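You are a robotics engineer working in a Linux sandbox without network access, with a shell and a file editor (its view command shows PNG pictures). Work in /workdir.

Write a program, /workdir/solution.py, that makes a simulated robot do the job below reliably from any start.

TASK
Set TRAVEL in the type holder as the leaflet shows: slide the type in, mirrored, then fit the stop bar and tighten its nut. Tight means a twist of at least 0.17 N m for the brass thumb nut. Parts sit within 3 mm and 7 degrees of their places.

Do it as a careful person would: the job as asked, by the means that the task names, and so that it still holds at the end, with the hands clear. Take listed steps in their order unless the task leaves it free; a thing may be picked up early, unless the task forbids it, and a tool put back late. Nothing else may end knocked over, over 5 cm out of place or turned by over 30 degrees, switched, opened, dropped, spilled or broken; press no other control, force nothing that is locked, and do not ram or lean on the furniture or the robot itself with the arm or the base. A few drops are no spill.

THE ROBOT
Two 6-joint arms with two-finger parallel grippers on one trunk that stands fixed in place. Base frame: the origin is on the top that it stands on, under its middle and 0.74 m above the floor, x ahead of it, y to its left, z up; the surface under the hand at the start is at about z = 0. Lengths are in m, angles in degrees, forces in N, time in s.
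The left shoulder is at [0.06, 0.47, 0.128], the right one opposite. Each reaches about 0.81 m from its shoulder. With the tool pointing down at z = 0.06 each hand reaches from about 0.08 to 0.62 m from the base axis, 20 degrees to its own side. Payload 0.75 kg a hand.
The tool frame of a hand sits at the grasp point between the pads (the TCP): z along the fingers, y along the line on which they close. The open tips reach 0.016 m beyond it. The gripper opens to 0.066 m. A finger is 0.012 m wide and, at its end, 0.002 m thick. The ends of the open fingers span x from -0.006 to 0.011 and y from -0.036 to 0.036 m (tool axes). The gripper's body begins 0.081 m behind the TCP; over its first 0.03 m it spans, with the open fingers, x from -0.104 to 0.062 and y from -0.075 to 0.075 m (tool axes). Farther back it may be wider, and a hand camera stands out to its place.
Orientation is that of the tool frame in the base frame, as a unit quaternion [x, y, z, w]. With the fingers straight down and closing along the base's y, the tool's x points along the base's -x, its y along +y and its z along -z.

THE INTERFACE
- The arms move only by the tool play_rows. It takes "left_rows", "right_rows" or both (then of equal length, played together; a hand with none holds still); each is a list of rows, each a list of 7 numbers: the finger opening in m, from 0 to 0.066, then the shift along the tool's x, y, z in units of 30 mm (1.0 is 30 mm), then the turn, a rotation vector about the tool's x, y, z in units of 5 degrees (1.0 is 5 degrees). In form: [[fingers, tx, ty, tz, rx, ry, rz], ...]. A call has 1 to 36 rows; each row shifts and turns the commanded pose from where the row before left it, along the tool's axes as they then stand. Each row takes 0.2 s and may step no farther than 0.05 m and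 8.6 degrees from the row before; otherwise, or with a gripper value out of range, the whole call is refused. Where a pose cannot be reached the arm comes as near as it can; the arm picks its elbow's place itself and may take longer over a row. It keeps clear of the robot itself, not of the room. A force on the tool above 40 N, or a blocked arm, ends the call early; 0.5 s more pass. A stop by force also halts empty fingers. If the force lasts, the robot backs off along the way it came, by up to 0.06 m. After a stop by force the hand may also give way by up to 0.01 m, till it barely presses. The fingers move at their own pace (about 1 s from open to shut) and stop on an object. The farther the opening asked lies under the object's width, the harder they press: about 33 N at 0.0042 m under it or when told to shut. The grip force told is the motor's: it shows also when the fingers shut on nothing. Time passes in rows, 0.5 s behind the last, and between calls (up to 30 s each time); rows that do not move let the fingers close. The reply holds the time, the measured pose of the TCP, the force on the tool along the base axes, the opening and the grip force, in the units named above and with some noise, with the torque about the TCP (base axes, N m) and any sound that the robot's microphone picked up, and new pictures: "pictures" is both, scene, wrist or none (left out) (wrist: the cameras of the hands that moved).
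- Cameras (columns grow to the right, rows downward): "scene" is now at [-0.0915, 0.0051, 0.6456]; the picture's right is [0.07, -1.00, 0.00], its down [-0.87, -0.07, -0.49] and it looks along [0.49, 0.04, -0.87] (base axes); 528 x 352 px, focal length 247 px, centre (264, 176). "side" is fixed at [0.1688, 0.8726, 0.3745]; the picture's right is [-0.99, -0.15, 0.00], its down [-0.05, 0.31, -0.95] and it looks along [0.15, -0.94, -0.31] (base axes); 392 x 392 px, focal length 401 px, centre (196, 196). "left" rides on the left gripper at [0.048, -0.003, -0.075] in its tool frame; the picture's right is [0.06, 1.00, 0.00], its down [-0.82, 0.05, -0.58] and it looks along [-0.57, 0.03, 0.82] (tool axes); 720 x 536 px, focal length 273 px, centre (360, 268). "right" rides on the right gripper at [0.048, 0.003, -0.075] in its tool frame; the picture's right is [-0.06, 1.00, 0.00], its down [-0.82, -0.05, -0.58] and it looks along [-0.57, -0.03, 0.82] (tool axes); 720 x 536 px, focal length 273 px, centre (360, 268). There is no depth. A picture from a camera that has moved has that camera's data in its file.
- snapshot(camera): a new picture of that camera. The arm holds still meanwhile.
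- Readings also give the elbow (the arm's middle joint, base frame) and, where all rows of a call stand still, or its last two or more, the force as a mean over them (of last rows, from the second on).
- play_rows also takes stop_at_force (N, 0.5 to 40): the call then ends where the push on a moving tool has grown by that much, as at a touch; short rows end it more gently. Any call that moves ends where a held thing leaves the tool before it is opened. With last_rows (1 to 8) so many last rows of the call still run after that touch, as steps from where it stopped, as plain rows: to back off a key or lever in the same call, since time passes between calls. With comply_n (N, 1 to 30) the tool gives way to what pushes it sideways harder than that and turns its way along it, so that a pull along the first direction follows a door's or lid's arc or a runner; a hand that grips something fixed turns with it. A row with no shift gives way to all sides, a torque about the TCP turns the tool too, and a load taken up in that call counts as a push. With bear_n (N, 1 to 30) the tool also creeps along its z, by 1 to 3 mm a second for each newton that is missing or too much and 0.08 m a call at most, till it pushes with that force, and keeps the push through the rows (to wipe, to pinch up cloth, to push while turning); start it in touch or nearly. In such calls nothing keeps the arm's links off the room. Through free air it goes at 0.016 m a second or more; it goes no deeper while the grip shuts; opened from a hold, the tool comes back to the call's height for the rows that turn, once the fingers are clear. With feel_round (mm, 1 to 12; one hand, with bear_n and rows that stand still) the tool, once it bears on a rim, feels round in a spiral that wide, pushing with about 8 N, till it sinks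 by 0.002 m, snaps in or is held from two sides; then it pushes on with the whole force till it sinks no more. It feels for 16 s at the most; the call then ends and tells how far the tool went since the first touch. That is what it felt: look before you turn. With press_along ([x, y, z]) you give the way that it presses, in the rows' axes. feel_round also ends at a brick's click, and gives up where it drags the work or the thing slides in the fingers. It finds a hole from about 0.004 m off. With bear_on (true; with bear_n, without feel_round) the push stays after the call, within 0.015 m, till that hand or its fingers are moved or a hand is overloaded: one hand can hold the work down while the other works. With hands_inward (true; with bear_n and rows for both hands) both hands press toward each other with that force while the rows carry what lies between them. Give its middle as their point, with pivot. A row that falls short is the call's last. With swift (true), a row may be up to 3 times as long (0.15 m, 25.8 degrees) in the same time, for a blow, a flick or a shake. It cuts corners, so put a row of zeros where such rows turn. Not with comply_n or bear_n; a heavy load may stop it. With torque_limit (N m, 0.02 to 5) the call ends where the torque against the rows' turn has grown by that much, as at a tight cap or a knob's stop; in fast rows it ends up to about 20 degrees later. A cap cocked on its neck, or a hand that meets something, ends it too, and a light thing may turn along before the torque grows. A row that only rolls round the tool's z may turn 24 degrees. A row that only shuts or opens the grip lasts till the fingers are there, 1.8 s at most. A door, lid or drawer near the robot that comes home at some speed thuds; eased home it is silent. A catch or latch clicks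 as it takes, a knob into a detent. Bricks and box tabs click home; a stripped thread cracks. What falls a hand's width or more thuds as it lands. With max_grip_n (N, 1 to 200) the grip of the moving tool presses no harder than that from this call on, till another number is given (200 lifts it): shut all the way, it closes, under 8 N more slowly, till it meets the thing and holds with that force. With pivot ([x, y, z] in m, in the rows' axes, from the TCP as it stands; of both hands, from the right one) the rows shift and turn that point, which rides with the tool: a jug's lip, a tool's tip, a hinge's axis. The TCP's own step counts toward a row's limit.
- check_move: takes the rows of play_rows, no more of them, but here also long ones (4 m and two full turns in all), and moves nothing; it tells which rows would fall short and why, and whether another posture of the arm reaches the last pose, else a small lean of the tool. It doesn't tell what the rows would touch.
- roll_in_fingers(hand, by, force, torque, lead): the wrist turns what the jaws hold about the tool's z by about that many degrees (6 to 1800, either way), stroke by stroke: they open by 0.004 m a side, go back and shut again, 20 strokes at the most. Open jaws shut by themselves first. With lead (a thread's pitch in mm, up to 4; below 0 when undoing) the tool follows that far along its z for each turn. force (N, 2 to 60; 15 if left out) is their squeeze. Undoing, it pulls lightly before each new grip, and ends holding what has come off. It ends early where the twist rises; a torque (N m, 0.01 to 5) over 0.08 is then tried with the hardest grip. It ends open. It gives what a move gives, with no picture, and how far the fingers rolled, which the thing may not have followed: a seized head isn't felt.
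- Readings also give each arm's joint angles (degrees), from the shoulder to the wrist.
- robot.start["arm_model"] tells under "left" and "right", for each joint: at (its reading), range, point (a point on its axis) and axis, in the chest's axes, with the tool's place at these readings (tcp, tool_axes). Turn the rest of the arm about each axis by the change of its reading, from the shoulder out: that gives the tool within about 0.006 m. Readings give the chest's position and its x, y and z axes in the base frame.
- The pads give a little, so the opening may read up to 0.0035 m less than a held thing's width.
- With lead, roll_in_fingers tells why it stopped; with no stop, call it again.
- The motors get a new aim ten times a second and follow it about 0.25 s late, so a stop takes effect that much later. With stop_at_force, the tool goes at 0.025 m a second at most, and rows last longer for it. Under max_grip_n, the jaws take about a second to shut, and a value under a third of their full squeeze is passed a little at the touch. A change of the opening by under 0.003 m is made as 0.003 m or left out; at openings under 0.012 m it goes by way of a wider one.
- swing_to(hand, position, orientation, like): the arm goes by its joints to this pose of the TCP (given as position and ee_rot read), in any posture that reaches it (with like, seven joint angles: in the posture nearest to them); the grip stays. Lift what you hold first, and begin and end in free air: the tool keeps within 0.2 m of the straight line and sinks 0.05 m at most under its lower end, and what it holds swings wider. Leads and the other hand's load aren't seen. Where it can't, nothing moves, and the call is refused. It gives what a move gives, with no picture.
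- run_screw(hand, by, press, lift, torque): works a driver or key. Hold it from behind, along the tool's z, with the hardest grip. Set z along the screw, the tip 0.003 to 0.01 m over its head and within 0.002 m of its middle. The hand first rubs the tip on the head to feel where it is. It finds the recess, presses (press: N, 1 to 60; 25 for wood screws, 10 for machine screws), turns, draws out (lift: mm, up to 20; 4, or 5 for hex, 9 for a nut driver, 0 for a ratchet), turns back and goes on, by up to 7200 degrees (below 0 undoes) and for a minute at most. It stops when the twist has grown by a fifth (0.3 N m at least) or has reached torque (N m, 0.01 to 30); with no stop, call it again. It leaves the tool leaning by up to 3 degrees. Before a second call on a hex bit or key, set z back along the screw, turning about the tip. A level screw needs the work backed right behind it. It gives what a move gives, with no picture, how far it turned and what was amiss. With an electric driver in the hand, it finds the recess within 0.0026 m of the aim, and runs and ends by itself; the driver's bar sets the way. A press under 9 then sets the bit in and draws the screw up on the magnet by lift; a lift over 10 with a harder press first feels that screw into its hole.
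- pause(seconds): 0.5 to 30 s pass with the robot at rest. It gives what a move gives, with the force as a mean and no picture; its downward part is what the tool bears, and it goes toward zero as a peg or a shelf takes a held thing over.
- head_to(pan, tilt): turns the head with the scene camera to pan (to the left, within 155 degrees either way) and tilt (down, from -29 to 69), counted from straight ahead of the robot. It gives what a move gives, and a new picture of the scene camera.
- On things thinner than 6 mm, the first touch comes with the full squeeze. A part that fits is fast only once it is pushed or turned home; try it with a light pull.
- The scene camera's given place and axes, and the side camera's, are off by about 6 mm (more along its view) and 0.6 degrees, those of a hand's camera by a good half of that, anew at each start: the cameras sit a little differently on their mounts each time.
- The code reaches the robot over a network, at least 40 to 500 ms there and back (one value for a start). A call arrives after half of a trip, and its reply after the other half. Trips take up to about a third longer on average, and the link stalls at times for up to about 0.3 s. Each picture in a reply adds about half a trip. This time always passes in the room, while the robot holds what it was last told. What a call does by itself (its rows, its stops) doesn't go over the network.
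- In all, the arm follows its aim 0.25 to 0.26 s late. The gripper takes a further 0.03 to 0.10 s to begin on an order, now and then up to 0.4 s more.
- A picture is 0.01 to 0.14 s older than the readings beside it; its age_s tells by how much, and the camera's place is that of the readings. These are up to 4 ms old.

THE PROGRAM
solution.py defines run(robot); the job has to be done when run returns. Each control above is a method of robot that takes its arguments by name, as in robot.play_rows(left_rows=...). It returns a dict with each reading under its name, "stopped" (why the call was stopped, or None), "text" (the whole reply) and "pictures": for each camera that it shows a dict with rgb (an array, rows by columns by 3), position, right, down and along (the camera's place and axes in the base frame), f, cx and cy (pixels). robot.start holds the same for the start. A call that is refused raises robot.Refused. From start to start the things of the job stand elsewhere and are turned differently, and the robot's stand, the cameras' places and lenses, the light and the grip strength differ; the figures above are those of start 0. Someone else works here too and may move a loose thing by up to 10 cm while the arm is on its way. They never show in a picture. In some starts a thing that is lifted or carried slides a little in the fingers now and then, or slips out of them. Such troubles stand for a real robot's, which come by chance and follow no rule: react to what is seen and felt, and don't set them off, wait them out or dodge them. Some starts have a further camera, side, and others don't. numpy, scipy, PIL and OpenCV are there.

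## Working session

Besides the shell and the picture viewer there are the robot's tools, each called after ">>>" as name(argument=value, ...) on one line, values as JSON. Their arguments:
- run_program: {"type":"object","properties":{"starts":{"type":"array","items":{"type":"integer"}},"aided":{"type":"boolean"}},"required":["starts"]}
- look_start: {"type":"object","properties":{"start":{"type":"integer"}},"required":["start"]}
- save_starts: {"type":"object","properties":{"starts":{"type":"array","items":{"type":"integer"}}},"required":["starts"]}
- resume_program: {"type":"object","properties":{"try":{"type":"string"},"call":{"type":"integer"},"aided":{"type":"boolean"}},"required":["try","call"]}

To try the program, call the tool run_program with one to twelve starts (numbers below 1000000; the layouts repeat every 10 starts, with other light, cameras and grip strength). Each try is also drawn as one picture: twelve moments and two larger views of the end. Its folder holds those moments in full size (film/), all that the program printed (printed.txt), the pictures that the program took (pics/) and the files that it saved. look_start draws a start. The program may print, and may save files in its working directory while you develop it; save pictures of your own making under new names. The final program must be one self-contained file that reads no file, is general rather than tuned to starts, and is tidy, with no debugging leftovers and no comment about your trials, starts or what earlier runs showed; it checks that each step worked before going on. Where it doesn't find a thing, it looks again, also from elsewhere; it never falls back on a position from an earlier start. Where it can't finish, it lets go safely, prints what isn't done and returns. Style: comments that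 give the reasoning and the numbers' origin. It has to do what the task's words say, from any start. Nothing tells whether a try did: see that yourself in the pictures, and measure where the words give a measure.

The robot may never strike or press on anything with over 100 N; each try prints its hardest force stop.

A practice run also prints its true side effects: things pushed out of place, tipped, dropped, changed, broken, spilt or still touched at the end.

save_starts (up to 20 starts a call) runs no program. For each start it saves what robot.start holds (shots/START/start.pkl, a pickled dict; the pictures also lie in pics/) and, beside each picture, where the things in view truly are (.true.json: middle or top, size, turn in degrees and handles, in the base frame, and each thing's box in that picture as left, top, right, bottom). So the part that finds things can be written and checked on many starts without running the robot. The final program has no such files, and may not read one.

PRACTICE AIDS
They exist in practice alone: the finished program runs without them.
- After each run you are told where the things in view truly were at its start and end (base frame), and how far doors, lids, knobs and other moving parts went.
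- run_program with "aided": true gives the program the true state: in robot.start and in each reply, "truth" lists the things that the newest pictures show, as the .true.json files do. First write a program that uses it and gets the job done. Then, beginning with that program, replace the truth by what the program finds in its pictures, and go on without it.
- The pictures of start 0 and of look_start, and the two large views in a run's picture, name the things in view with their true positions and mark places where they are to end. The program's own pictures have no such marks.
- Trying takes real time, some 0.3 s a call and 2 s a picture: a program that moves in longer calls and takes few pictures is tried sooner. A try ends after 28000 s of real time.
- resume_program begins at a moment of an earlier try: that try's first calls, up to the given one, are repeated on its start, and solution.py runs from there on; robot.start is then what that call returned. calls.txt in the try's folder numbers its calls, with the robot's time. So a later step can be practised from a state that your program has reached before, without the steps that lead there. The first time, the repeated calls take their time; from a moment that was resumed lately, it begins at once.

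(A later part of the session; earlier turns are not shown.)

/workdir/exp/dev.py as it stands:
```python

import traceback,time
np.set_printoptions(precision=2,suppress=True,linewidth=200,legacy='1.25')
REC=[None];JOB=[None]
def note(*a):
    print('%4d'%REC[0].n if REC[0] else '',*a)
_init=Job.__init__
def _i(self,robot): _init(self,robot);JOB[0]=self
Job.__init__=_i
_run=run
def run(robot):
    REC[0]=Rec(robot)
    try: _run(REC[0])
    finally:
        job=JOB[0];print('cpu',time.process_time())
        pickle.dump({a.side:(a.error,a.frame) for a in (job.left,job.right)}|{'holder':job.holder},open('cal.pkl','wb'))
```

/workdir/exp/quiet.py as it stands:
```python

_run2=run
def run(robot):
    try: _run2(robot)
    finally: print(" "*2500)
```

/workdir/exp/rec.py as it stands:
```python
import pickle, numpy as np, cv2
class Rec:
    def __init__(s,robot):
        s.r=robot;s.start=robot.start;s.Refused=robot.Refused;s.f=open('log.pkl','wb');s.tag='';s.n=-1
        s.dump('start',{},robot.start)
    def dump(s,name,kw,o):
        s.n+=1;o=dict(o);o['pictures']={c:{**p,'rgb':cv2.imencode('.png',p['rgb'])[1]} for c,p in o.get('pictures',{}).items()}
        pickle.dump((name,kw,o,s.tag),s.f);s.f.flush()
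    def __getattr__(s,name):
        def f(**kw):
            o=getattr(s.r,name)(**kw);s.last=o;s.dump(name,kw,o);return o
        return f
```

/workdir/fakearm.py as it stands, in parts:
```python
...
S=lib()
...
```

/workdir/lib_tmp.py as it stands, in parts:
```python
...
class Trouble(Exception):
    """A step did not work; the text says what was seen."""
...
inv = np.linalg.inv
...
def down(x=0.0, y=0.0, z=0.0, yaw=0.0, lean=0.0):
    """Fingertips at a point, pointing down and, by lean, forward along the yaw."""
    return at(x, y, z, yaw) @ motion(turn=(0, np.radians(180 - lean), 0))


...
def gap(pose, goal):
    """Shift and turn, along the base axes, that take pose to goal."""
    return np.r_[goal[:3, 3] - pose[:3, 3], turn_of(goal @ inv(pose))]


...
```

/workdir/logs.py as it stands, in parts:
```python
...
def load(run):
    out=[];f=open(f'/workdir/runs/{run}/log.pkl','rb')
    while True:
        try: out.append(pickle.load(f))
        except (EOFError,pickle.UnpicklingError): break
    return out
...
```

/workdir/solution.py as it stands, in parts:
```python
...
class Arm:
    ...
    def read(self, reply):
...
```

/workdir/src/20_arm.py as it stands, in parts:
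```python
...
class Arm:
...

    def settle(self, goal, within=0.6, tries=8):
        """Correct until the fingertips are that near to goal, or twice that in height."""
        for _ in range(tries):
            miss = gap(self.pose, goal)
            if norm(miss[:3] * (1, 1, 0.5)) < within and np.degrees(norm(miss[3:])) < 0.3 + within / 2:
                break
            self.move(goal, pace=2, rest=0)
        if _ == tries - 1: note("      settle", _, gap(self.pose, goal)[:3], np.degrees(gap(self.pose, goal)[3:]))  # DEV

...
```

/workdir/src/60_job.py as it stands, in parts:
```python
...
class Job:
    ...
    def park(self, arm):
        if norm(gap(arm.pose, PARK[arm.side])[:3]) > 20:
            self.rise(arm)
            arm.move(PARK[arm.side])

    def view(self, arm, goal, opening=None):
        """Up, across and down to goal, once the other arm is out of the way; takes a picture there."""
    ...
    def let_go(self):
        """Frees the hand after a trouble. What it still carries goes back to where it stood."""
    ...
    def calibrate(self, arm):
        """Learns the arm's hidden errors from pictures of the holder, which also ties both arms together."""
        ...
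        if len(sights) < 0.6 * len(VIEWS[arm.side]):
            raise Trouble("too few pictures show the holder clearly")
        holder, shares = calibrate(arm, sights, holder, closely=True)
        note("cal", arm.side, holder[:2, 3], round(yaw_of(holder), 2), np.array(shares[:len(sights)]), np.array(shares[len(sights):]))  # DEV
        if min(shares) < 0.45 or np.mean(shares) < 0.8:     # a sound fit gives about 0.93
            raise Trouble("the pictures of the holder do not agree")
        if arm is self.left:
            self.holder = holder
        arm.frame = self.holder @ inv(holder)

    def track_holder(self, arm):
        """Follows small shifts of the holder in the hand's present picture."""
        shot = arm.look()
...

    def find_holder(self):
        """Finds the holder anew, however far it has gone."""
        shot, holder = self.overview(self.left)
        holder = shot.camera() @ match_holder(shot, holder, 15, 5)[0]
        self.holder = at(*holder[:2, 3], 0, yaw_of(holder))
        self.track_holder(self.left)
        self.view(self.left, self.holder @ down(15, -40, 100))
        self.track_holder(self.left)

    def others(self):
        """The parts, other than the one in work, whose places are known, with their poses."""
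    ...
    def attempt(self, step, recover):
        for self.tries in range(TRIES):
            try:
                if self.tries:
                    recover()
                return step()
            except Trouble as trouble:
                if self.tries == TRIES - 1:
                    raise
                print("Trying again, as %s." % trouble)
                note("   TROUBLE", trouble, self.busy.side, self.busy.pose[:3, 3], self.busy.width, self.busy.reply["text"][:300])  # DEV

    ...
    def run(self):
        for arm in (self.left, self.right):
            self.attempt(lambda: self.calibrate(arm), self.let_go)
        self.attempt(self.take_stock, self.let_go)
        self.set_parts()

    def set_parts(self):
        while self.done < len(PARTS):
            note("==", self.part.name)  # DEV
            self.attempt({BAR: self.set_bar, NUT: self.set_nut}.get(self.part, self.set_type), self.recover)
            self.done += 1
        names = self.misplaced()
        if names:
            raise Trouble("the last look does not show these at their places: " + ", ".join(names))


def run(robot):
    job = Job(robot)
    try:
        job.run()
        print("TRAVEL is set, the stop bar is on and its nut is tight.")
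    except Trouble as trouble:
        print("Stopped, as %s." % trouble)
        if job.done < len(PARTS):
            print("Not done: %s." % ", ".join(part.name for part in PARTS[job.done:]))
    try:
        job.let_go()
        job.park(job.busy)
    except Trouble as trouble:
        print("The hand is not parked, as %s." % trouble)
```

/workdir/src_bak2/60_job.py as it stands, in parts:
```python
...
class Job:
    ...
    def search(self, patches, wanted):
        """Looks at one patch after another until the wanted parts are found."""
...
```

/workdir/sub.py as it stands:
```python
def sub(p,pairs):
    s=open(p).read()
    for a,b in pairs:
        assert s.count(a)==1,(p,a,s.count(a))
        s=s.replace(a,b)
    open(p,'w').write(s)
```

```bash
cd /workdir && python - <<'E'
import pickle,glob,numpy as np
from fakearm import S
for f in sorted(glob.glob('runs/0[23]*/cal.pkl')):
    c=pickle.load(open(f,'rb'));H=c['holder']
    if H is None: continue
    g=S.gap(np.linalg.inv(c['right'][1])@H,H)
    if np.hypot(*g[:2])>20: print(f,g,H[:3,3])
from sub import sub
sub('src/20_arm.py',[('''    def settle(self, goal, within=0.6, tries=8):
        """Correct until the fingertips are that near to goal, or twice that in height."""
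        for _ in range(tries):''','''    def settle(self, goal, within):
        """Correct until the fingertips are that near to goal, or twice that in height. The joints
        stick and slip, so that each try scatters by about 1 mm."""
        for _ in range(16):'''),('if _ == tries - 1: note','if _ == 15: note')])
sub('src/60_job.py',[
('''        arm.frame = self.holder @ inv(holder)

''','''        arm.frame = self.holder @ inv(holder)
        self.check_holder()     # all this holds only if it has stayed in place

'''),
('''    def find_holder(self):
''','''    def check_holder(self):
        self.view(self.left, self.holder @ down(15, -40, 100))
        self.track_holder(self.left)

    def find_holder(self):
'''),
('''        self.track_holder(self.left)
        self.view(self.left, self.holder @ down(15, -40, 100))
        self.track_holder(self.left)

    def others''','''        self.track_holder(self.left)
        self.check_holder()

    def others'''),
('''        for arm in (self.left, self.right):
            self.attempt(lambda: self.calibrate(arm), self.let_go)
''','''        self.attempt(lambda: self.calibrate(self.left), self.let_go)
        self.attempt(lambda: self.calibrate(self.right), self.recover)
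'''),
('''            raise Trouble("the last look does not show these at their places: " + ", ".join(names))

''','''            raise Trouble("the last look does not show these at their places: " + ", ".join(names))

    def leave(self):
        self.let_go()
        self.park(self.busy)

'''),
('''    except Trouble as trouble:
        print("Stopped, as %s." % trouble)
''','''    except Exception as trouble:    # whatever it is, the hand still has to be freed
        print("Stopped: %s." % trouble)
'''),
('''        job.let_go()
        job.park(job.busy)
''','''        job.attempt(job.leave, job.let_go)
'''),
])
E
cat >> exp/dev.py <<'E'
_jr=Job.run
def _r(self):
    try: _jr(self)
    except Exception: traceback.print_exc(file=__import__('sys').stdout);raise
Job.run=_r
E
./build.sh exp/rec.py exp/dev.py exp/quiet.py
```

```text
runs/022_start38/cal.pkl [ 6.96 37.1   0.    0.    0.   -0.1 ] [324.65 178.3    0.  ]
1697 solution.py
```

```bash
cd /workdir && grep -h " cal " runs/022_start38/printed.txt runs/029_start38/printed.txt | cut -c1-200; grep TROUBLE runs/022_start38/printed.txt | cut -c1-120 | head; grep -h " cal " runs/032*/printed.txt | cut -c1-150
```

```text
  11 cal left [324.72 178.06] -0.57 [0.94 0.93 0.82 0.87 0.78 0.8  0.89 0.97 0.87 0.89] [1. 1. 1. 1. 1. 1. 1. 1. 1. 1.]
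  19 cal right [317.78 140.97] 5.28 [0.73 0.63 0.52 0.52] [0.21 0.22 0.21 0.32]
  11 cal left [323.69 178.7 ] -0.59 [0.94 0.92 0.82 0.9  0.79 0.81 0.95 0.98 0.82 0.92] [1. 1. 1. 1. 1. 1. 1. 1. 1. 1.]
  19 cal right [319.82 194.37] 1.53 [0.94 0.94 0.92 0.99 0.86 0.9  0.93] [0.97 1.   0.99 0.99 0.98 1.   1.  ]
  98    TROUBLE the E is not where it should be left [287.55 406.16  29.75] 27.900000000000002 time: 236.0
 336    TROUBLE the stop bar is not where it was left [338.55 -16.08  64.45] 65.8 time: 618.9
 344    TROUBLE the stop bar is not where it was left [339.34 -11.79  62.72] 65.8 time: 647.4
 352    TROUBLE the stop bar is not where it was left [339.31 -11.24  61.12] 65.8 time: 675.5
 360    TROUBLE the stop bar is not where it was left [341.52 -11.42  61.2 ] 65.8 time: 703.9
 368    TROUBLE the stop bar is not where it was left [340.19 -10.46  62.8 ] 65.8 time: 732.2
  11 cal left [322.24 177.88] -0.75 [0.98 0.95 0.83 0.93 0.85 0.86 0.96 0.97 0.94 0.93] [1.   1.   1.   1.   1.   1.   0.98 1.   1.   1.  ]
  19 cal right [319.25 184.42] 0.32 [0.93 0.95 0.93 0.96 0.88 0.91 0.93] [0.97 1.   1.   1.   0.98 0.81 1.  ]
  11 cal left [340.51 139.89] 1.11 [0.88 0.93 0.81 0.9  0.76 0.83 0.9  0.94 0.91 0.9 ] [0.98 1.   1.   1.   1.   1.   0.98 1.   1.   1.  ]
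  19 cal right [340.6  127.45] -0.75 [0.96 0.94 0.94 1.   0.89 0.91 0.93] [0.99 1.   1.   1.   0.98 0.8  0.98]
  11 cal left [332.68 126.65] -1.03 [0.94 0.94 0.78 0.92 0.8  0.83 0.93 0.96 0.87 0.87] [1. 1. 1. 1. 1. 1. 1. 1. 1. 1.]
  19 cal right [337.54 128.17] -0.8 [0.94 0.94 0.93 0.89 0.88 0.9  0.93] [1.   1.   1.   1.   0.98 1.   1.  ]
  11 cal left [327.76 186.09] 0.49 [0.99 0.95 0.8  0.91 0.77 0.83 0.94 0.95 0.94 0.91] [0.99 1.   1.   1.   1.   1.   0.99 1.   1.   1.  ]
  19 cal right [316.96 187.68] 0.37 [0.94 0.94 0.93 0.95 0.99 0.91 0.93] [0.97 1.   1.   1.   1.   1.   1.  ]
  11 cal left [327.63 132.98] -0.06 [0.89 0.83 0.81 0.85 0.69 0.74 0.92 0.88 0.8  0.9 ] [1. 1. 1. 1. 1. 1. 1. 1. 1. 1.]
  19 cal right [333.44 137.09] 0.53 [0.96 0.94 0.93 0.95 0.89 0.9  0.92] [1.   1.   1.   1.   0.98 1.   1.  ]
  11 cal left [341.11 184.93] 0.37 [0.95 0.93 0.82 0.86 0.74 0.78 0.92 0.94 0.93 0.91] [0.93 1.   1.   1.   1.   1.   0.99 1.   1.   1.  ]
  20 cal right [332.65 179.23] -0.49 [0.93 0.95 0.93 0.94 0.86 0.91 0.93] [0.94 0.99 1.   0.99 0.96 0.86 0.99]
```

>>> run_program(starts=[210,311,412,513,614,715,816,917,1018,1119,1220,1321])

```text
start 210: the program ran to its end; ended at 1087 s after 579 calls; force stops 0; side effects: none; picture: runs/033_start210/film.png
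truly, at the start (base frame, m): brass diamond ornament middle [0.302, 0.373, 0.014], turned -85.0 degrees; brass l letter middle [0.219, -0.066, 0.014], turned -88.0 degrees; brass e letter middle [0.306, 0.323, 0.014], turned -85.0 degrees; brass v letter middle [0.236, 0.368, 0.014], turned -85.0 degrees; brass a letter middle [0.163, -0.068, 0.014], turned -88.0 degrees; brass r letter middle [0.372, 0.329, 0.014], turned -85.0 degrees; brass t letter middle [0.368, 0.378, 0.014], turned -85.0 degrees; brass diamond ornament middle [0.275, -0.064, 0.014], turned -88.0 degrees; blank type spacer middle [0.165, -0.118, 0.014], turned -88.0 degrees; black stop bar middle [0.338, -0.086, 0.009], turned 2.0 degrees; brass thumb nut middle [0.281, -0.113, 0.012], turned -178.0 degrees; blue type tray middle [0.249, -0.09, 0.004], turned -88.0 degrees; brass p letter middle [0.221, -0.116, 0.014], turned -88.0 degrees; steel type holder middle [0.33, 0.132, 0.02], turned -90.0 degrees; green type tray middle [0.323, 0.35, 0.004], turned -85.0 degrees; brass k letter middle [0.24, 0.318, 0.014], turned -85.0 degrees
truly, at the end (base frame, m): brass diamond ornament middle [0.33, 0.117, 0.024], turned -90.0 degrees; brass l letter middle [0.33, 0.221, 0.024], turned -90.0 degrees; brass e letter middle [0.33, 0.206, 0.024], turned -90.0 degrees; brass v letter middle [0.33, 0.188, 0.024], turned -90.0 degrees; brass a letter middle [0.33, 0.169, 0.024], turned -90.0 degrees; brass r letter middle [0.33, 0.15, 0.024], turned -90.0 degrees; brass t letter middle [0.33, 0.132, 0.024], turned -90.0 degrees; brass diamond ornament middle [0.33, 0.236, 0.024], turned -90.0 degrees; blank type spacer middle [0.33, 0.103, 0.024], turned -90.0 degrees; black stop bar middle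 [0.33, 0.089, 0.027], turned -89.0 degrees; brass thumb nut middle [0.349, 0.089, 0.039], turned -77.0 degrees; green type tray middle [0.323, 0.35, 0.004], turned -85.0 degrees; brass k letter middle [0.24, 0.318, 0.014], turned -85.0 degrees; pink saucer bead middle [0.23, -0.243, 0.016], turned -90.0 degrees; pink saucer bead middle [0.23, -0.315, 0.016], turned -90.0 degrees; teal drum bead middle [0.302, -0.243, 0.02], turned -90.0 degrees

start 311: the program ran to its end; ended at 1159 s after 589 calls; force stops 0; side effects: none; picture: runs/033_start311/film.png
truly, at the start (base frame, m): brass diamond ornament middle [0.284, 0.465, 0.014], turned -82.0 degrees; brass l letter middle [0.293, -0.053, 0.014], turned -83.0 degrees; brass e letter middle [0.291, 0.415, 0.014], turned -82.0 degrees; brass v letter middle [0.219, 0.455, 0.014], turned -82.0 degrees; brass a letter middle [0.238, -0.06, 0.014], turned -83.0 degrees; brass r letter middle [0.357, 0.424, 0.014], turned -82.0 degrees; brass t letter middle [0.35, 0.474, 0.014], turned -82.0 degrees; brass diamond ornament middle [0.349, -0.046, 0.014], turned -83.0 degrees; blank type spacer middle [0.244, -0.109, 0.014], turned -83.0 degrees; black stop bar middle [0.414, -0.063, 0.009], turned 7.0 degrees; brass thumb nut middle [0.359, -0.095, 0.012], turned -173.0 degrees; terrazzo candle base middle [0.33, -0.445, 0.064], turned -90.0 degrees; candle holder leaflet middle [0.605, -0.445, 0.133], turned -90.0 degrees; green saucer bead middle [0.446, -0.625, 0.016], turned -90.0 degrees; teal drum bead middle [0.374, -0.265, 0.02], turned -90.0 degrees; beeswax candle middle [0.374, -0.697, 0.051], turned -90.0 degrees
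truly, at the end (base frame, m): brass diamond ornament middle [0.329, 0.168, 0.024], turned -90.0 degrees; brass l letter middle [0.329, 0.273, 0.024], turned -90.0 degrees; brass e letter middle [0.33, 0.257, 0.024], turned -90.0 degrees; brass v letter middle [0.329, 0.24, 0.024], turned -90.0 degrees; brass a letter middle [0.329, 0.22, 0.024], turned -90.0 degrees; brass r letter middle [0.329, 0.201, 0.024], turned -90.0 degrees; brass t letter middle [0.329, 0.184, 0.024], turned -90.0 degrees; brass diamond ornament middle [0.33, 0.287, 0.024], turned -90.0 degrees; blank type spacer middle [0.329, 0.154, 0.024], turned -90.0 degrees; black stop bar middle [0.328, 0.14, 0.027], turned -89.0 degrees; brass thumb nut middle [0.348, 0.14, 0.039], turned -73.0 degrees; brass k letter middle [0.226, 0.406, 0.014], turned -82.0 degrees; green type tray middle [0.307, 0.442, 0.004], turned -82.0 degrees; wooden ball bead middle [0.302, -0.265, 0.023], turned -90.0 degrees; pink saucer bead middle [0.23, -0.265, 0.016], turned -90.0 degrees; teal drum bead middle [0.302, -0.193, 0.02], turned -90.0 degrees

start 412: the program ran to its end; ended at 1232 s after 586 calls; force stops 0; side effects: none; picture: runs/033_start412/film.png
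truly, at the start (base frame, m): brass diamond ornament middle [0.274, 0.44, 0.014], turned -97.0 degrees; brass l letter middle [0.297, -0.011, 0.014], turned -103.0 degrees; brass e letter middle [0.269, 0.39, 0.014], turned -97.0 degrees; brass v letter middle [0.209, 0.447, 0.014], turned -97.0 degrees; brass a letter middle [0.242, 0.002, 0.014], turned -103.0 degrees; brass r letter middle [0.334, 0.383, 0.014], turned -97.0 degrees; brass t letter middle [0.34, 0.432, 0.014], turned -97.0 degrees; brass diamond ornament middle [0.352, -0.023, 0.014], turned -103.0 degrees; blank type spacer middle [0.231, -0.047, 0.014], turned -103.0 degrees; black stop bar middle [0.406, -0.062, 0.009], turned -13.0 degrees; brass thumb nut middle [0.344, -0.073, 0.012], turned 167.0 degrees; terrazzo candle base middle [0.33, -0.445, 0.064], turned -90.0 degrees; candle holder leaflet middle [0.605, -0.445, 0.133], turned -90.0 degrees; green saucer bead middle [0.446, -0.625, 0.016], turned -90.0 degrees; green type tray middle [0.29, 0.413, 0.004], turned -97.0 degrees; brass k letter middle [0.203, 0.398, 0.014], turned -97.0 degrees
truly, at the end (base frame, m): brass diamond ornament middle [0.329, 0.167, 0.024], turned -90.0 degrees; brass l letter middle [0.329, 0.272, 0.024], turned -90.0 degrees; brass e letter middle [0.329, 0.257, 0.024], turned -90.0 degrees; brass v letter middle [0.329, 0.239, 0.024], turned -90.0 degrees; brass a letter middle [0.329, 0.22, 0.024], turned -90.0 degrees; brass r letter middle [0.329, 0.201, 0.024], turned -90.0 degrees; brass t letter middle [0.329, 0.183, 0.024], turned -90.0 degrees; brass diamond ornament middle [0.33, 0.287, 0.024], turned -90.0 degrees; blank type spacer middle [0.329, 0.154, 0.024], turned -90.0 degrees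; black stop bar middle [0.329, 0.14, 0.027], turned -90.0 degrees; brass thumb nut middle [0.348, 0.139, 0.039], turned -98.0 degrees; green type tray middle [0.29, 0.413, 0.004], turned -97.0 degrees; brass k letter middle [0.203, 0.398, 0.014], turned -97.0 degrees; wooden ball bead middle [0.302, -0.265, 0.023], turned -90.0 degrees; pink saucer bead middle [0.23, -0.265, 0.016], turned -90.0 degrees; pink saucer bead middle [0.23, -0.193, 0.016], turned -90.0 degrees

start 513: the program ran to its end; ended at 1101 s after 574 calls; force stops 0; side effects: none; picture: runs/033_start513/film.png
truly, at the start (base frame, m): brass diamond ornament middle [0.315, 0.461, 0.014], turned -107.0 degrees; brass l letter middle [0.233, 0.008, 0.014], turned -91.0 degrees; brass e letter middle [0.3, 0.413, 0.014], turned -107.0 degrees; brass v letter middle [0.252, 0.48, 0.014], turned -107.0 degrees; brass a letter middle [0.177, 0.009, 0.014], turned -91.0 degrees; brass r letter middle [0.364, 0.393, 0.014], turned -107.0 degrees; brass t letter middle [0.378, 0.441, 0.014], turned -107.0 degrees; brass diamond ornament middle [0.289, 0.007, 0.014], turned -91.0 degrees; blank type spacer middle [0.176, -0.041, 0.014], turned -91.0 degrees; black stop bar middle [0.351, -0.019, 0.009], turned -1.0 degrees; brass thumb nut middle [0.292, -0.043, 0.012], turned 179.0 degrees; terrazzo candle base middle [0.33, -0.445, 0.064], turned -90.0 degrees; candle holder leaflet middle [0.605, -0.445, 0.133], turned -90.0 degrees; green saucer bead middle [0.446, -0.625, 0.016], turned -90.0 degrees; brass k letter middle [0.237, 0.432, 0.014], turned -107.0 degrees; green type tray middle [0.326, 0.431, 0.004], turned -107.0 degrees
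truly, at the end (base frame, m): brass diamond ornament middle [0.329, 0.168, 0.024], turned -90.0 degrees; brass l letter middle [0.329, 0.273, 0.024], turned -90.0 degrees; brass e letter middle [0.329, 0.257, 0.024], turned -90.0 degrees; brass v letter middle [0.329, 0.239, 0.024], turned -90.0 degrees; brass a letter middle [0.329, 0.22, 0.024], turned -90.0 degrees; brass r letter middle [0.329, 0.201, 0.024], turned -90.0 degrees; brass t letter middle [0.329, 0.183, 0.024], turned -90.0 degrees; brass diamond ornament middle [0.329, 0.287, 0.024], turned -90.0 degrees; blank type spacer middle [0.329, 0.155, 0.024], turned -90.0 degrees; black stop bar middle [0.329, 0.14, 0.027], turned -90.0 degrees; brass thumb nut middle [0.348, 0.14, 0.039], turned -84.0 degrees; brass k letter middle [0.237, 0.432, 0.014], turned -107.0 degrees; green type tray middle [0.326, 0.431, 0.004], turned -107.0 degrees; wooden ball bead middle [0.302, -0.265, 0.023], turned -90.0 degrees; pink saucer bead middle [0.23, -0.265, 0.016], turned -90.0 degrees; teal drum bead middle [0.302, -0.193, 0.02], turned -90.0 degrees

start 614: the program ran to its end; ended at 1189 s after 599 calls; force stops 0; side effects: none; picture: runs/033_start614/film.png
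truly, at the start (base frame, m): brass diamond ornament middle [0.321, 0.386, 0.014], turned -84.0 degrees; brass l letter middle [0.301, -0.08, 0.014], turned -88.0 degrees; brass e letter middle [0.326, 0.337, 0.014], turned -84.0 degrees; brass v letter middle [0.256, 0.379, 0.014], turned -84.0 degrees; brass a letter middle [0.245, -0.082, 0.014], turned -88.0 degrees; brass r letter middle [0.392, 0.343, 0.014], turned -84.0 degrees; brass t letter middle [0.387, 0.393, 0.014], turned -84.0 degrees; brass diamond ornament middle [0.357, -0.078, 0.014], turned -88.0 degrees; blank type spacer middle [0.247, -0.132, 0.014], turned -88.0 degrees; black stop bar middle [0.42, -0.101, 0.009], turned 2.0 degrees; brass thumb nut middle [0.363, -0.128, 0.012], turned -178.0 degrees; terrazzo candle base middle [0.33, -0.495, 0.064], turned -90.0 degrees; candle holder leaflet middle [0.605, -0.495, 0.133], turned -90.0 degrees; teal drum bead middle [0.374, -0.315, 0.02], turned -90.0 degrees; purple drum bead middle [0.446, -0.315, 0.02], turned -90.0 degrees; wooden ball bead middle [0.302, -0.315, 0.023], turned -90.0 degrees
truly, at the end (base frame, m): brass diamond ornament middle [0.33, 0.116, 0.024], turned -90.0 degrees; brass l letter middle [0.33, 0.222, 0.024], turned -90.0 degrees; brass e letter middle [0.33, 0.206, 0.024], turned -90.0 degrees; brass v letter middle [0.33, 0.189, 0.024], turned -90.0 degrees; brass a letter middle [0.33, 0.169, 0.024], turned -90.0 degrees; brass r letter middle [0.329, 0.15, 0.024], turned -90.0 degrees; brass t letter middle [0.329, 0.132, 0.024], turned -90.0 degrees; brass diamond ornament middle [0.33, 0.236, 0.024], turned -90.0 degrees; blank type spacer middle [0.33, 0.103, 0.024], turned -90.0 degrees; black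 stop bar middle [0.329, 0.089, 0.027], turned -90.0 degrees; brass thumb nut middle [0.349, 0.089, 0.039], turned -76.0 degrees; brass k letter middle [0.261, 0.33, 0.014], turned -84.0 degrees; green type tray middle [0.343, 0.363, 0.004], turned -84.0 degrees; pink saucer bead middle [0.23, -0.243, 0.016], turned -90.0 degrees; pink saucer bead middle [0.23, -0.315, 0.016], turned -90.0 degrees; teal drum bead middle [0.302, -0.243, 0.02], turned -90.0 degrees

start 715: the program ran to its end; ended at 1321 s after 692 calls; force stops 0; side effects: none; picture: runs/033_start715/film.png
truly, at the start (base frame, m): brass diamond ornament middle [0.305, 0.394, 0.014], turned -108.0 degrees; brass l letter middle [0.218, -0.062, 0.014], turned -87.0 degrees; brass e letter middle [0.289, 0.347, 0.014], turned -108.0 degrees; brass v letter middle [0.242, 0.414, 0.014], turned -108.0 degrees; brass a letter middle [0.162, -0.065, 0.014], turned -87.0 degrees; brass r letter middle [0.352, 0.326, 0.014], turned -108.0 degrees; brass t letter middle [0.367, 0.374, 0.014], turned -108.0 degrees; brass diamond ornament middle [0.274, -0.06, 0.014], turned -87.0 degrees; blank type spacer middle [0.164, -0.115, 0.014], turned -87.0 degrees; black stop bar middle [0.337, -0.082, 0.009], turned 3.0 degrees; brass thumb nut middle [0.28, -0.109, 0.012], turned -177.0 degrees; terrazzo candle base middle [0.33, -0.495, 0.064], turned -90.0 degrees; candle holder leaflet middle [0.605, -0.495, 0.133], turned -90.0 degrees; teal drum bead middle [0.374, -0.315, 0.02], turned -90.0 degrees; purple drum bead middle [0.446, -0.315, 0.02], turned -90.0 degrees; wooden ball bead middle [0.302, -0.315, 0.023], turned -90.0 degrees
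truly, at the end (base frame, m): brass diamond ornament middle [0.33, 0.117, 0.024], turned -90.0 degrees; brass l letter middle [0.33, 0.222, 0.024], turned -90.0 degrees; brass e letter middle [0.33, 0.206, 0.024], turned -90.0 degrees; brass v letter middle [0.33, 0.188, 0.024], turned -90.0 degrees; brass a letter middle [0.33, 0.169, 0.024], turned -90.0 degrees; brass r letter middle [0.33, 0.15, 0.024], turned -90.0 degrees; brass t letter middle [0.33, 0.132, 0.024], turned -90.0 degrees; brass diamond ornament middle [0.33, 0.236, 0.024], turned -90.0 degrees; blank type spacer middle [0.33, 0.104, 0.024], turned -90.0 degrees; black stop bar middle [0.33, 0.089, 0.027], turned -90.0 degrees; brass thumb nut middle [0.349, 0.089, 0.039], turned -78.0 degrees; brass k letter middle [0.226, 0.367, 0.014], turned -108.0 degrees; green type tray middle [0.315, 0.365, 0.004], turned -108.0 degrees; pink saucer bead middle [0.23, -0.243, 0.016], turned -90.0 degrees; teal drum bead middle [0.302, -0.243, 0.02], turned -90.0 degrees; pink saucer bead middle [0.23, -0.315, 0.016], turned -90.0 degrees

start 816: the program ran to its end; ended at 1043 s after 574 calls; force stops 0; side effects: none; picture: runs/033_start816/film.png
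truly, at the start (base frame, m): brass diamond ornament middle [0.284, 0.42, 0.014], turned -80.0 degrees; brass l letter middle [0.211, -0.037, 0.014], turned -71.0 degrees; brass e letter middle [0.293, 0.37, 0.014], turned -80.0 degrees; brass v letter middle [0.219, 0.408, 0.014], turned -80.0 degrees; brass a letter middle [0.159, -0.056, 0.014], turned -71.0 degrees; brass r letter middle [0.358, 0.382, 0.014], turned -80.0 degrees; brass t letter middle [0.349, 0.431, 0.014], turned -80.0 degrees; brass diamond ornament middle [0.264, -0.019, 0.014], turned -71.0 degrees; blank type spacer middle [0.175, -0.103, 0.014], turned -71.0 degrees; black stop bar middle [0.331, -0.022, 0.009], turned 19.0 degrees; brass thumb nut middle [0.285, -0.065, 0.012], turned -161.0 degrees; terrazzo candle base middle [0.33, -0.445, 0.064], turned -90.0 degrees; candle holder leaflet middle [0.605, -0.445, 0.133], turned -90.0 degrees; green saucer bead middle [0.446, -0.625, 0.016], turned -90.0 degrees; green type tray middle [0.308, 0.398, 0.004], turned -80.0 degrees; teal drum bead middle [0.374, -0.265, 0.02], turned -90.0 degrees
truly, at the end (base frame, m): brass diamond ornament middle [0.33, 0.167, 0.024], turned -90.0 degrees; brass l letter middle [0.33, 0.271, 0.024], turned -90.0 degrees; brass e letter middle [0.33, 0.256, 0.024], turned -90.0 degrees; brass v letter middle [0.33, 0.238, 0.024], turned -90.0 degrees; brass a letter middle [0.33, 0.219, 0.024], turned -90.0 degrees; brass r letter middle [0.33, 0.2, 0.024], turned -90.0 degrees; brass t letter middle [0.33, 0.182, 0.024], turned -90.0 degrees; brass diamond ornament middle [0.33, 0.286, 0.024], turned -90.0 degrees; blank type spacer middle [0.33, 0.154, 0.024], turned -90.0 degrees; black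 stop bar middle [0.33, 0.139, 0.027], turned -89.0 degrees; brass thumb nut middle [0.349, 0.139, 0.039], turned -60.0 degrees; green type tray middle [0.308, 0.398, 0.004], turned -80.0 degrees; brass k letter middle [0.228, 0.359, 0.014], turned -80.0 degrees; pink saucer bead middle [0.23, -0.265, 0.016], turned -90.0 degrees; wooden ball bead middle [0.302, -0.265, 0.023], turned -90.0 degrees; pink saucer bead middle [0.23, -0.193, 0.016], turned -90.0 degrees

start 917: the program ran to its end; ended at 1166 s after 640 calls; force stops 0; side effects: none; picture: runs/033_start917/film.png
truly, at the start (base frame, m): brass diamond ornament middle [0.261, 0.401, 0.014], turned -103.0 degrees; brass l letter middle [0.264, -0.064, 0.014], turned -86.0 degrees; brass e letter middle [0.25, 0.352, 0.014], turned -103.0 degrees; brass v letter middle [0.197, 0.416, 0.014], turned -103.0 degrees; brass a letter middle [0.208, -0.067, 0.014], turned -86.0 degrees; brass r letter middle [0.314, 0.338, 0.014], turned -103.0 degrees; brass t letter middle [0.325, 0.386, 0.014], turned -103.0 degrees; brass diamond ornament middle [0.32, -0.06, 0.014], turned -86.0 degrees; blank type spacer middle [0.211, -0.117, 0.014], turned -86.0 degrees; black stop bar middle [0.383, -0.081, 0.009], turned 4.0 degrees; brass thumb nut middle [0.327, -0.11, 0.012], turned -176.0 degrees; terrazzo candle base middle [0.33, -0.495, 0.064], turned -90.0 degrees; candle holder leaflet middle [0.605, -0.495, 0.133], turned -90.0 degrees; teal drum bead middle [0.374, -0.315, 0.02], turned -90.0 degrees; purple drum bead middle [0.446, -0.315, 0.02], turned -90.0 degrees; wooden ball bead middle [0.302, -0.315, 0.023], turned -90.0 degrees
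truly, at the end (base frame, m): brass diamond ornament middle [0.329, 0.118, 0.024], turned -90.0 degrees; brass l letter middle [0.329, 0.222, 0.024], turned -90.0 degrees; brass e letter middle [0.329, 0.207, 0.024], turned -90.0 degrees; brass v letter middle [0.329, 0.189, 0.024], turned -90.0 degrees; brass a letter middle [0.329, 0.17, 0.024], turned -90.0 degrees; brass r letter middle [0.329, 0.151, 0.024], turned -90.0 degrees; brass t letter middle [0.329, 0.133, 0.024], turned -90.0 degrees; brass diamond ornament middle [0.329, 0.237, 0.024], turned -90.0 degrees; blank type spacer middle [0.329, 0.105, 0.024], turned -90.0 degrees; black stop bar middle [0.329, 0.09, 0.027], turned -89.0 degrees; brass thumb nut middle [0.348, 0.09, 0.039], turned 68.0 degrees; green type tray middle [0.274, 0.373, 0.004], turned -103.0 degrees; brass k letter middle [0.186, 0.367, 0.014], turned -103.0 degrees; pink saucer bead middle [0.23, -0.243, 0.016], turned -90.0 degrees; teal drum bead middle [0.302, -0.243, 0.02], turned -90.0 degrees; pink saucer bead middle [0.23, -0.315, 0.016], turned -90.0 degrees

start 1018: the program ran to its end; ended at 1178 s after 556 calls; force stops 0; side effects: none; picture: runs/033_start1018/film.png
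truly, at the start (base frame, m): brass diamond ornament middle [0.286, 0.458, 0.014], turned -84.0 degrees; brass l letter middle [0.228, -0.024, 0.014], turned -86.0 degrees; brass e letter middle [0.291, 0.408, 0.014], turned -84.0 degrees; brass v letter middle [0.22, 0.451, 0.014], turned -84.0 degrees; brass a letter middle [0.172, -0.028, 0.014], turned -86.0 degrees; brass r letter middle [0.357, 0.415, 0.014], turned -84.0 degrees; brass t letter middle [0.351, 0.465, 0.014], turned -84.0 degrees; brass diamond ornament middle [0.284, -0.021, 0.014], turned -86.0 degrees; blank type spacer middle [0.175, -0.078, 0.014], turned -86.0 degrees; black stop bar middle [0.347, -0.041, 0.009], turned 4.0 degrees; brass thumb nut middle [0.291, -0.07, 0.012], turned -176.0 degrees; blue type tray middle [0.258, -0.047, 0.004], turned -86.0 degrees; brass p letter middle [0.231, -0.074, 0.014], turned -86.0 degrees; teal drum bead middle [0.302, -0.193, 0.02], turned -90.0 degrees; steel type holder middle [0.33, 0.182, 0.02], turned -90.0 degrees; pink saucer bead middle [0.23, -0.193, 0.016], turned -90.0 degrees
truly, at the end (base frame, m): brass diamond ornament middle [0.33, 0.167, 0.024], turned -90.0 degrees; brass l letter middle [0.33, 0.272, 0.024], turned -90.0 degrees; brass e letter middle [0.329, 0.257, 0.024], turned -90.0 degrees; brass v letter middle [0.329, 0.239, 0.024], turned -90.0 degrees; brass a letter middle [0.329, 0.22, 0.024], turned -90.0 degrees; brass r letter middle [0.329, 0.201, 0.024], turned -90.0 degrees; brass t letter middle [0.329, 0.183, 0.024], turned -90.0 degrees; brass diamond ornament middle [0.33, 0.287, 0.024], turned -90.0 degrees; blank type spacer middle [0.329, 0.154, 0.024], turned -90.0 degrees; black stop bar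 middle [0.33, 0.14, 0.027], turned -90.0 degrees; brass thumb nut middle [0.348, 0.14, 0.039], turned -78.0 degrees; green type tray middle [0.307, 0.435, 0.004], turned -84.0 degrees; brass k letter middle [0.225, 0.401, 0.014], turned -84.0 degrees; wooden ball bead middle [0.302, -0.265, 0.023], turned -90.0 degrees; pink saucer bead middle [0.23, -0.265, 0.016], turned -90.0 degrees; teal drum bead middle [0.302, -0.193, 0.02], turned -90.0 degrees

start 1119: the program ran to its end; ended at 1146 s after 581 calls; force stops 0; side effects: none; picture: runs/033_start1119/film.png
truly, at the start (base frame, m): brass diamond ornament middle [0.296, 0.447, 0.014], turned -107.0 degrees; brass l letter middle [0.289, -0.033, 0.014], turned -83.0 degrees; brass e letter middle [0.281, 0.4, 0.014], turned -107.0 degrees; brass v letter middle [0.233, 0.467, 0.014], turned -107.0 degrees; brass a letter middle [0.233, -0.041, 0.014], turned -83.0 degrees; brass r letter middle [0.344, 0.38, 0.014], turned -107.0 degrees; brass t letter middle [0.359, 0.427, 0.014], turned -107.0 degrees; brass diamond ornament middle [0.344, -0.026, 0.014], turned -83.0 degrees; blank type spacer middle [0.24, -0.09, 0.014], turned -83.0 degrees; black stop bar middle [0.409, -0.043, 0.009], turned 7.0 degrees; brass thumb nut middle [0.355, -0.075, 0.012], turned -173.0 degrees; terrazzo candle base middle [0.33, -0.445, 0.064], turned -90.0 degrees; candle holder leaflet middle [0.605, -0.445, 0.133], turned -90.0 degrees; green saucer bead middle [0.446, -0.625, 0.016], turned -90.0 degrees; beeswax candle middle [0.374, -0.697, 0.051], turned -90.0 degrees; teal drum bead middle [0.374, -0.265, 0.02], turned -90.0 degrees
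truly, at the end (base frame, m): brass diamond ornament middle [0.33, 0.167, 0.024], turned -90.0 degrees; brass l letter middle [0.33, 0.272, 0.024], turned -90.0 degrees; brass e letter middle [0.33, 0.256, 0.024], turned -90.0 degrees; brass v letter middle [0.33, 0.239, 0.024], turned -90.0 degrees; brass a letter middle [0.33, 0.219, 0.024], turned -90.0 degrees; brass r letter middle [0.33, 0.2, 0.024], turned -90.0 degrees; brass t letter middle [0.33, 0.182, 0.024], turned -90.0 degrees; brass diamond ornament middle [0.33, 0.286, 0.024], turned -90.0 degrees; blank type spacer middle [0.33, 0.154, 0.024], turned -90.0 degrees; black stop bar middle [0.33, 0.14, 0.027], turned -90.0 degrees; brass thumb nut middle [0.349, 0.139, 0.039], turned -69.0 degrees; brass k letter middle [0.218, 0.419, 0.014], turned -107.0 degrees; green type tray middle [0.307, 0.418, 0.004], turned -107.0 degrees; pink saucer bead middle [0.23, -0.265, 0.016], turned -90.0 degrees; wooden ball bead middle [0.302, -0.265, 0.023], turned -90.0 degrees; pink saucer bead middle [0.23, -0.193, 0.016], turned -90.0 degrees

start 1220: the program ran to its end; ended at 1343 s after 619 calls; force stops 0; side effects: none; picture: runs/033_start1220/film.png
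truly, at the start (base frame, m): brass diamond ornament middle [0.302, 0.373, 0.014], turned -85.0 degrees; brass l letter middle [0.219, -0.066, 0.014], turned -88.0 degrees; brass e letter middle [0.306, 0.323, 0.014], turned -85.0 degrees; brass v letter middle [0.236, 0.368, 0.014], turned -85.0 degrees; brass a letter middle [0.163, -0.068, 0.014], turned -88.0 degrees; brass r letter middle [0.372, 0.329, 0.014], turned -85.0 degrees; brass t letter middle [0.368, 0.379, 0.014], turned -85.0 degrees; brass diamond ornament middle [0.275, -0.064, 0.014], turned -88.0 degrees; blank type spacer middle [0.165, -0.118, 0.014], turned -88.0 degrees; black stop bar middle [0.338, -0.086, 0.009], turned 2.0 degrees; brass thumb nut middle [0.281, -0.113, 0.012], turned -178.0 degrees; terrazzo candle base middle [0.33, -0.495, 0.064], turned -90.0 degrees; candle holder leaflet middle [0.605, -0.495, 0.133], turned -90.0 degrees; teal drum bead middle [0.374, -0.315, 0.02], turned -90.0 degrees; purple drum bead middle [0.446, -0.315, 0.02], turned -90.0 degrees; wooden ball bead middle [0.302, -0.315, 0.023], turned -90.0 degrees
truly, at the end (base frame, m): brass diamond ornament middle [0.33, 0.117, 0.024], turned -90.0 degrees; brass l letter middle [0.33, 0.222, 0.024], turned -90.0 degrees; brass e letter middle [0.33, 0.206, 0.024], turned -90.0 degrees; brass v letter middle [0.33, 0.189, 0.024], turned -90.0 degrees; brass a letter middle [0.33, 0.169, 0.024], turned -90.0 degrees; brass r letter middle [0.33, 0.15, 0.024], turned -90.0 degrees; brass t letter middle [0.33, 0.133, 0.024], turned -90.0 degrees; brass diamond ornament middle [0.33, 0.236, 0.024], turned -90.0 degrees; blank type spacer middle [0.33, 0.104, 0.024], turned -90.0 degrees; black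 stop bar middle [0.33, 0.089, 0.027], turned -89.0 degrees; brass thumb nut middle [0.349, 0.089, 0.039], turned -75.0 degrees; green type tray middle [0.323, 0.35, 0.004], turned -85.0 degrees; brass k letter middle [0.24, 0.318, 0.014], turned -85.0 degrees; pink saucer bead middle [0.23, -0.243, 0.016], turned -90.0 degrees; pink saucer bead middle [0.23, -0.315, 0.016], turned -90.0 degrees; teal drum bead middle [0.302, -0.243, 0.02], turned -90.0 degrees

start 1321: the program ran to its end; ended at 1189 s after 636 calls; force stops 0; side effects: none; picture: runs/033_start1321/film.png
truly, at the start (base frame, m): brass diamond ornament middle [0.284, 0.465, 0.014], turned -82.0 degrees; brass l letter middle [0.293, -0.053, 0.014], turned -83.0 degrees; brass e letter middle [0.291, 0.415, 0.014], turned -82.0 degrees; brass v letter middle [0.219, 0.455, 0.014], turned -82.0 degrees; brass a letter middle [0.238, -0.06, 0.014], turned -83.0 degrees; brass r letter middle [0.357, 0.424, 0.014], turned -82.0 degrees; brass t letter middle [0.35, 0.474, 0.014], turned -82.0 degrees; brass diamond ornament middle [0.349, -0.046, 0.014], turned -83.0 degrees; blank type spacer middle [0.244, -0.109, 0.014], turned -83.0 degrees; black stop bar middle [0.414, -0.063, 0.009], turned 7.0 degrees; brass thumb nut middle [0.359, -0.095, 0.012], turned -173.0 degrees; terrazzo candle base middle [0.33, -0.445, 0.064], turned -90.0 degrees; candle holder leaflet middle [0.605, -0.445, 0.133], turned -90.0 degrees; green saucer bead middle [0.446, -0.625, 0.016], turned -90.0 degrees; teal drum bead middle [0.374, -0.265, 0.02], turned -90.0 degrees; beeswax candle middle [0.374, -0.697, 0.051], turned -90.0 degrees
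truly, at the end (base frame, m): brass diamond ornament middle [0.33, 0.167, 0.024], turned -90.0 degrees; brass l letter middle [0.33, 0.272, 0.024], turned -90.0 degrees; brass e letter middle [0.33, 0.257, 0.024], turned -90.0 degrees; brass v letter middle [0.33, 0.239, 0.024], turned -90.0 degrees; brass a letter middle [0.33, 0.22, 0.024], turned -90.0 degrees; brass r letter middle [0.33, 0.201, 0.024], turned -90.0 degrees; brass t letter middle [0.33, 0.183, 0.024], turned -90.0 degrees; brass diamond ornament middle [0.33, 0.287, 0.024], turned -90.0 degrees; blank type spacer middle [0.33, 0.154, 0.024], turned -90.0 degrees; black stop bar middle [0.33, 0.139, 0.027], turned -90.0 degrees; brass thumb nut middle [0.349, 0.139, 0.039], turned -74.0 degrees; brass k letter middle [0.226, 0.406, 0.014], turned -82.0 degrees; green type tray middle [0.307, 0.442, 0.004], turned -82.0 degrees; wooden ball bead middle [0.302, -0.265, 0.023], turned -90.0 degrees; pink saucer bead middle [0.23, -0.265, 0.016], turned -90.0 degrees; teal drum bead middle [0.302, -0.193, 0.02], turned -90.0 degrees
```

```bash
cd /workdir; python rep.py 033 | grep -v "slide\|nut down\|nut pull\| track "; grep -H "  miss\|settle 15" runs/033*/printed.txt | sed 's/printed.txt//; s/runs.//'| cut -c1-120; for d in runs/033*; do echo -n "$d "; grep -h "stroke" $d/printed.txt | tail -1 | cut -c1-200; done
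```

```text
##### runs/033_start210 ['TRAVEL is set, the stop bar is on and its nut is tight.']
##### runs/033_start311 ['TRAVEL is set, the stop bar is on and its nut is tight.']
 381    seated [-0.1  -0.31 -0.64] 0.68 1.0
##### runs/033_start412 ['TRAVEL is set, the stop bar is on and its nut is tight.']
##### runs/033_start513 ['TRAVEL is set, the stop bar is on and its nut is tight.']
 323    bar 24.0 [-0.1   0.87 -6.92] [-3.6, 3.0, 15.1]
 338    seated [ 0.81  0.1  -1.75] 0.69 1.0
##### runs/033_start614 ['TRAVEL is set, the stop bar is on and its nut is tight.']
 373    seated [ 0.32  0.21 -0.51] 0.67 1.0
##### runs/033_start715 ['TRAVEL is set, the stop bar is on and its nut is tight.']
 201    TROUBLE the left arm was stopped: stopped in row 8 (left hand): the held thing left the tool left [343.69 190.7   62.0
 316    look left ornament [-35.38 -27.86   0.09] 12.9 1.0
 436    seated [ 0.84 -0.05 -1.88] 0.71 1.0
##### runs/033_start816 ['TRAVEL is set, the stop bar is on and its nut is tight.']
##### runs/033_start917 ['TRAVEL is set, the stop bar is on and its nut is tight.']
 363    seated [-0.17  0.14 -0.16] 0.68 1.0
##### runs/033_start1018 ['TRAVEL is set, the stop bar is on and its nut is tight.']
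##### runs/033_start1119 ['TRAVEL is set, the stop bar is on and its nut is tight.']
 303    look left spacer [2.1  0.94 3.34] 0.1 0.85
##### runs/033_start1220 ['TRAVEL is set, the stop bar is on and its nut is tight.']
##### runs/033_start1321 ['TRAVEL is set, the stop bar is on and its nut is tight.']
 392    seated [-0.11 -0.08 -0.89] 0.67 1.0
runs/033_start1018  549    stroke 32.0 156 0.05 0.29 23.099999999999998 [ 19.2  -42.83  39.55] [ 0  3  2  1 -3  0  5  0  0  2  0  2  4  1  6 19 21 22 26 37]
runs/033_start1119  574    stroke 32.0 147 0.07 0.29 23.0 [ 18.97 -42.31  40.43] [ 0 -2  3 -1 -2 -6  2  0  0  1  1 -1  1  4 18 18 26 27 32]
runs/033_start1220  612    stroke 32.0 192 0.03 0.27 23.5 [ 18.29 -42.84  40.16] [ 0  2  4  2  1  4  5  5  5  0  5  2  0  1  7 22 22 25 30 25 21 23 24 13  9 11  5  0  4 17 26 27]
runs/033_start1321  629    stroke 32.0 153 0.06 0.31 23.099999999999998 [ 19.02 -41.87  39.66] [-3 -1 -2  0 -1 -1 -2  3 -1 -2 -2 -1 -1  3 11 13 16 22 20 35 36]
runs/033_start210  572    stroke 32.0 156 0.05 0.3 22.9 [ 19.15 -42.24  39.35] [ 1  2  3 -1  1 -1  1  4  2  1 -1 -5  0 -1  4 13 22 24 30 36]
runs/033_start311  582    stroke 32.0 150 0.02 0.3 22.8 [ 18.71 -42.7   39.03] [ 3  0  1  0  1  4  7  1  4  4  2  6  3  5 11 16 19 26 30 33]
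runs/033_start412  579    stroke 32.0 141 0.02 0.27 23.2 [ 19.24 -42.15  38.91] [ 4  3  3  2  3  5  3  4  0  1  2  6  4 14 17 20 25 26 29]
runs/033_start513  567    stroke 32.0 126 0.04 0.3 23.099999999999998 [ 19.56 -43.18  39.41] [ 2 -1  6  4  5  1  4  1  2  4  1 15 16 17 24 21 31 36]
runs/033_start614  592    stroke 32.0 126 0.05 0.28 23.599999999999998 [ 17.8  -40.59  39.4 ] [ 0  0  2  2 -1  3  3  2  3  4  2  5 21 26 28 29]
runs/033_start715  685    stroke 32.0 120 0.04 0.28 23.0 [ 19.1  -42.8   39.11] [ 2  4  4  4  0  2  1  4  0  4  5 16 20 23 27 34]
runs/033_start816  567    stroke 32.0 138 0.04 0.28 22.9 [ 18.82 -41.95  39.4 ] [ 0  7  4  1  2  7  7  7  4  2  6  5  8 18 20 24 29 31]
runs/033_start917  633    stroke 31.3 120 0.03 0.29 23.2 [ 19.09 -42.28  38.92] [ 6  3  6  7  7  3  2  3  3  2  8 13 23 23 31 29]
```

```bash
cd /workdir && cat > final.sh <<'E'
#!/bin/bash
cd /workdir; cat src/*.py | grep -v "# DEV" | sed -e :a -e '/^\n*$/{$d;N;ba' -e '}' > solution.py; python -m py_compile solution.py && wc -l solution.py
E
chmod +x final.sh; ./final.sh; python -m pyflakes solution.py 2>&1 | head; python -m pycodestyle --max-line-length=120 solution.py 2>&1 | head -5
python - <<'E'
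import ast,re,collections
src=open('/workdir/solution.py').read();t=ast.parse(src)
# unused locals / parameters
for f in ast.walk(t):
    if isinstance(f,ast.FunctionDef):
        st={n.id for n in ast.walk(f) if isinstance(n,ast.Name) and isinstance(n.ctx,ast.Store)}|{a.arg for a in f.args.args}
        ld={n.id for n in ast.walk(f) if isinstance(n,ast.Name) and isinstance(n.ctx,ast.Load)}
        u=st-ld-{'_','self'}
        if u: print('unused in',f.name,u)
names=collections.Counter(re.findall(r'\w+',src))
for n in ast.walk(t):
    if isinstance(n,(ast.FunctionDef,ast.ClassDef)) and names[n.name]<2: print('never used',n.name)
    if isinstance(n,ast.Attribute) and isinstance(n.ctx,ast.Store) and names[n.attr]<2: print('attr',n.attr)
for n in t.body:
    if isinstance(n,ast.Assign):
        for m in ast.walk(n):
            if isinstance(m,ast.Name) and isinstance(m.ctx,ast.Store) and names[m.id]<2: print('const',m.id)
for i,l in enumerate(src.split('\n'),1):
    if len(l)>120 or l!=l.rstrip(): print(i,len(l))
print([l for l in src.split('\n') if re.search(r'\bnote\(|open\(|truth|pickle|print\(',l)])
E
grep -n -i "start\b\|starts\|trial\|run \|runs\|tried\|earlier\|logged" solution.py | grep "#\|\"\"\"" | cut -c1-160
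```

```text
1632 solution.py
python3.13: No module named pyflakes
python3.13: No module named pycodestyle
unused in spot {'score'}
unused in track_holder {'count'}
['                print("Trying again, as %s." % trouble)', '        print("TRAVEL is set, the stop bar is on and its nut is tight.")', '        print("Stopped: %s." % trouble)', '            print("Not done: %s." % ", ".join(part.name for part in PARTS[job.done:]))', '        print("The hand is not parked, as %s." % trouble)']
217:        """Run through joint aims; the rows are the steps between their TCP poses."""
1003:# Sideways shifts with which a hole is tried on its post; its chamfer catches from 1 mm off.
1450:        if self.stands and abs(x) < 4 and THROAT_Y < y < END_Y and z < RAILS - 4:   # in from an earlier try
1554:        if self.stands and norm((self.local(pose) - self.home[:3, 3])[:2]) < 3:     # on from an earlier try
```

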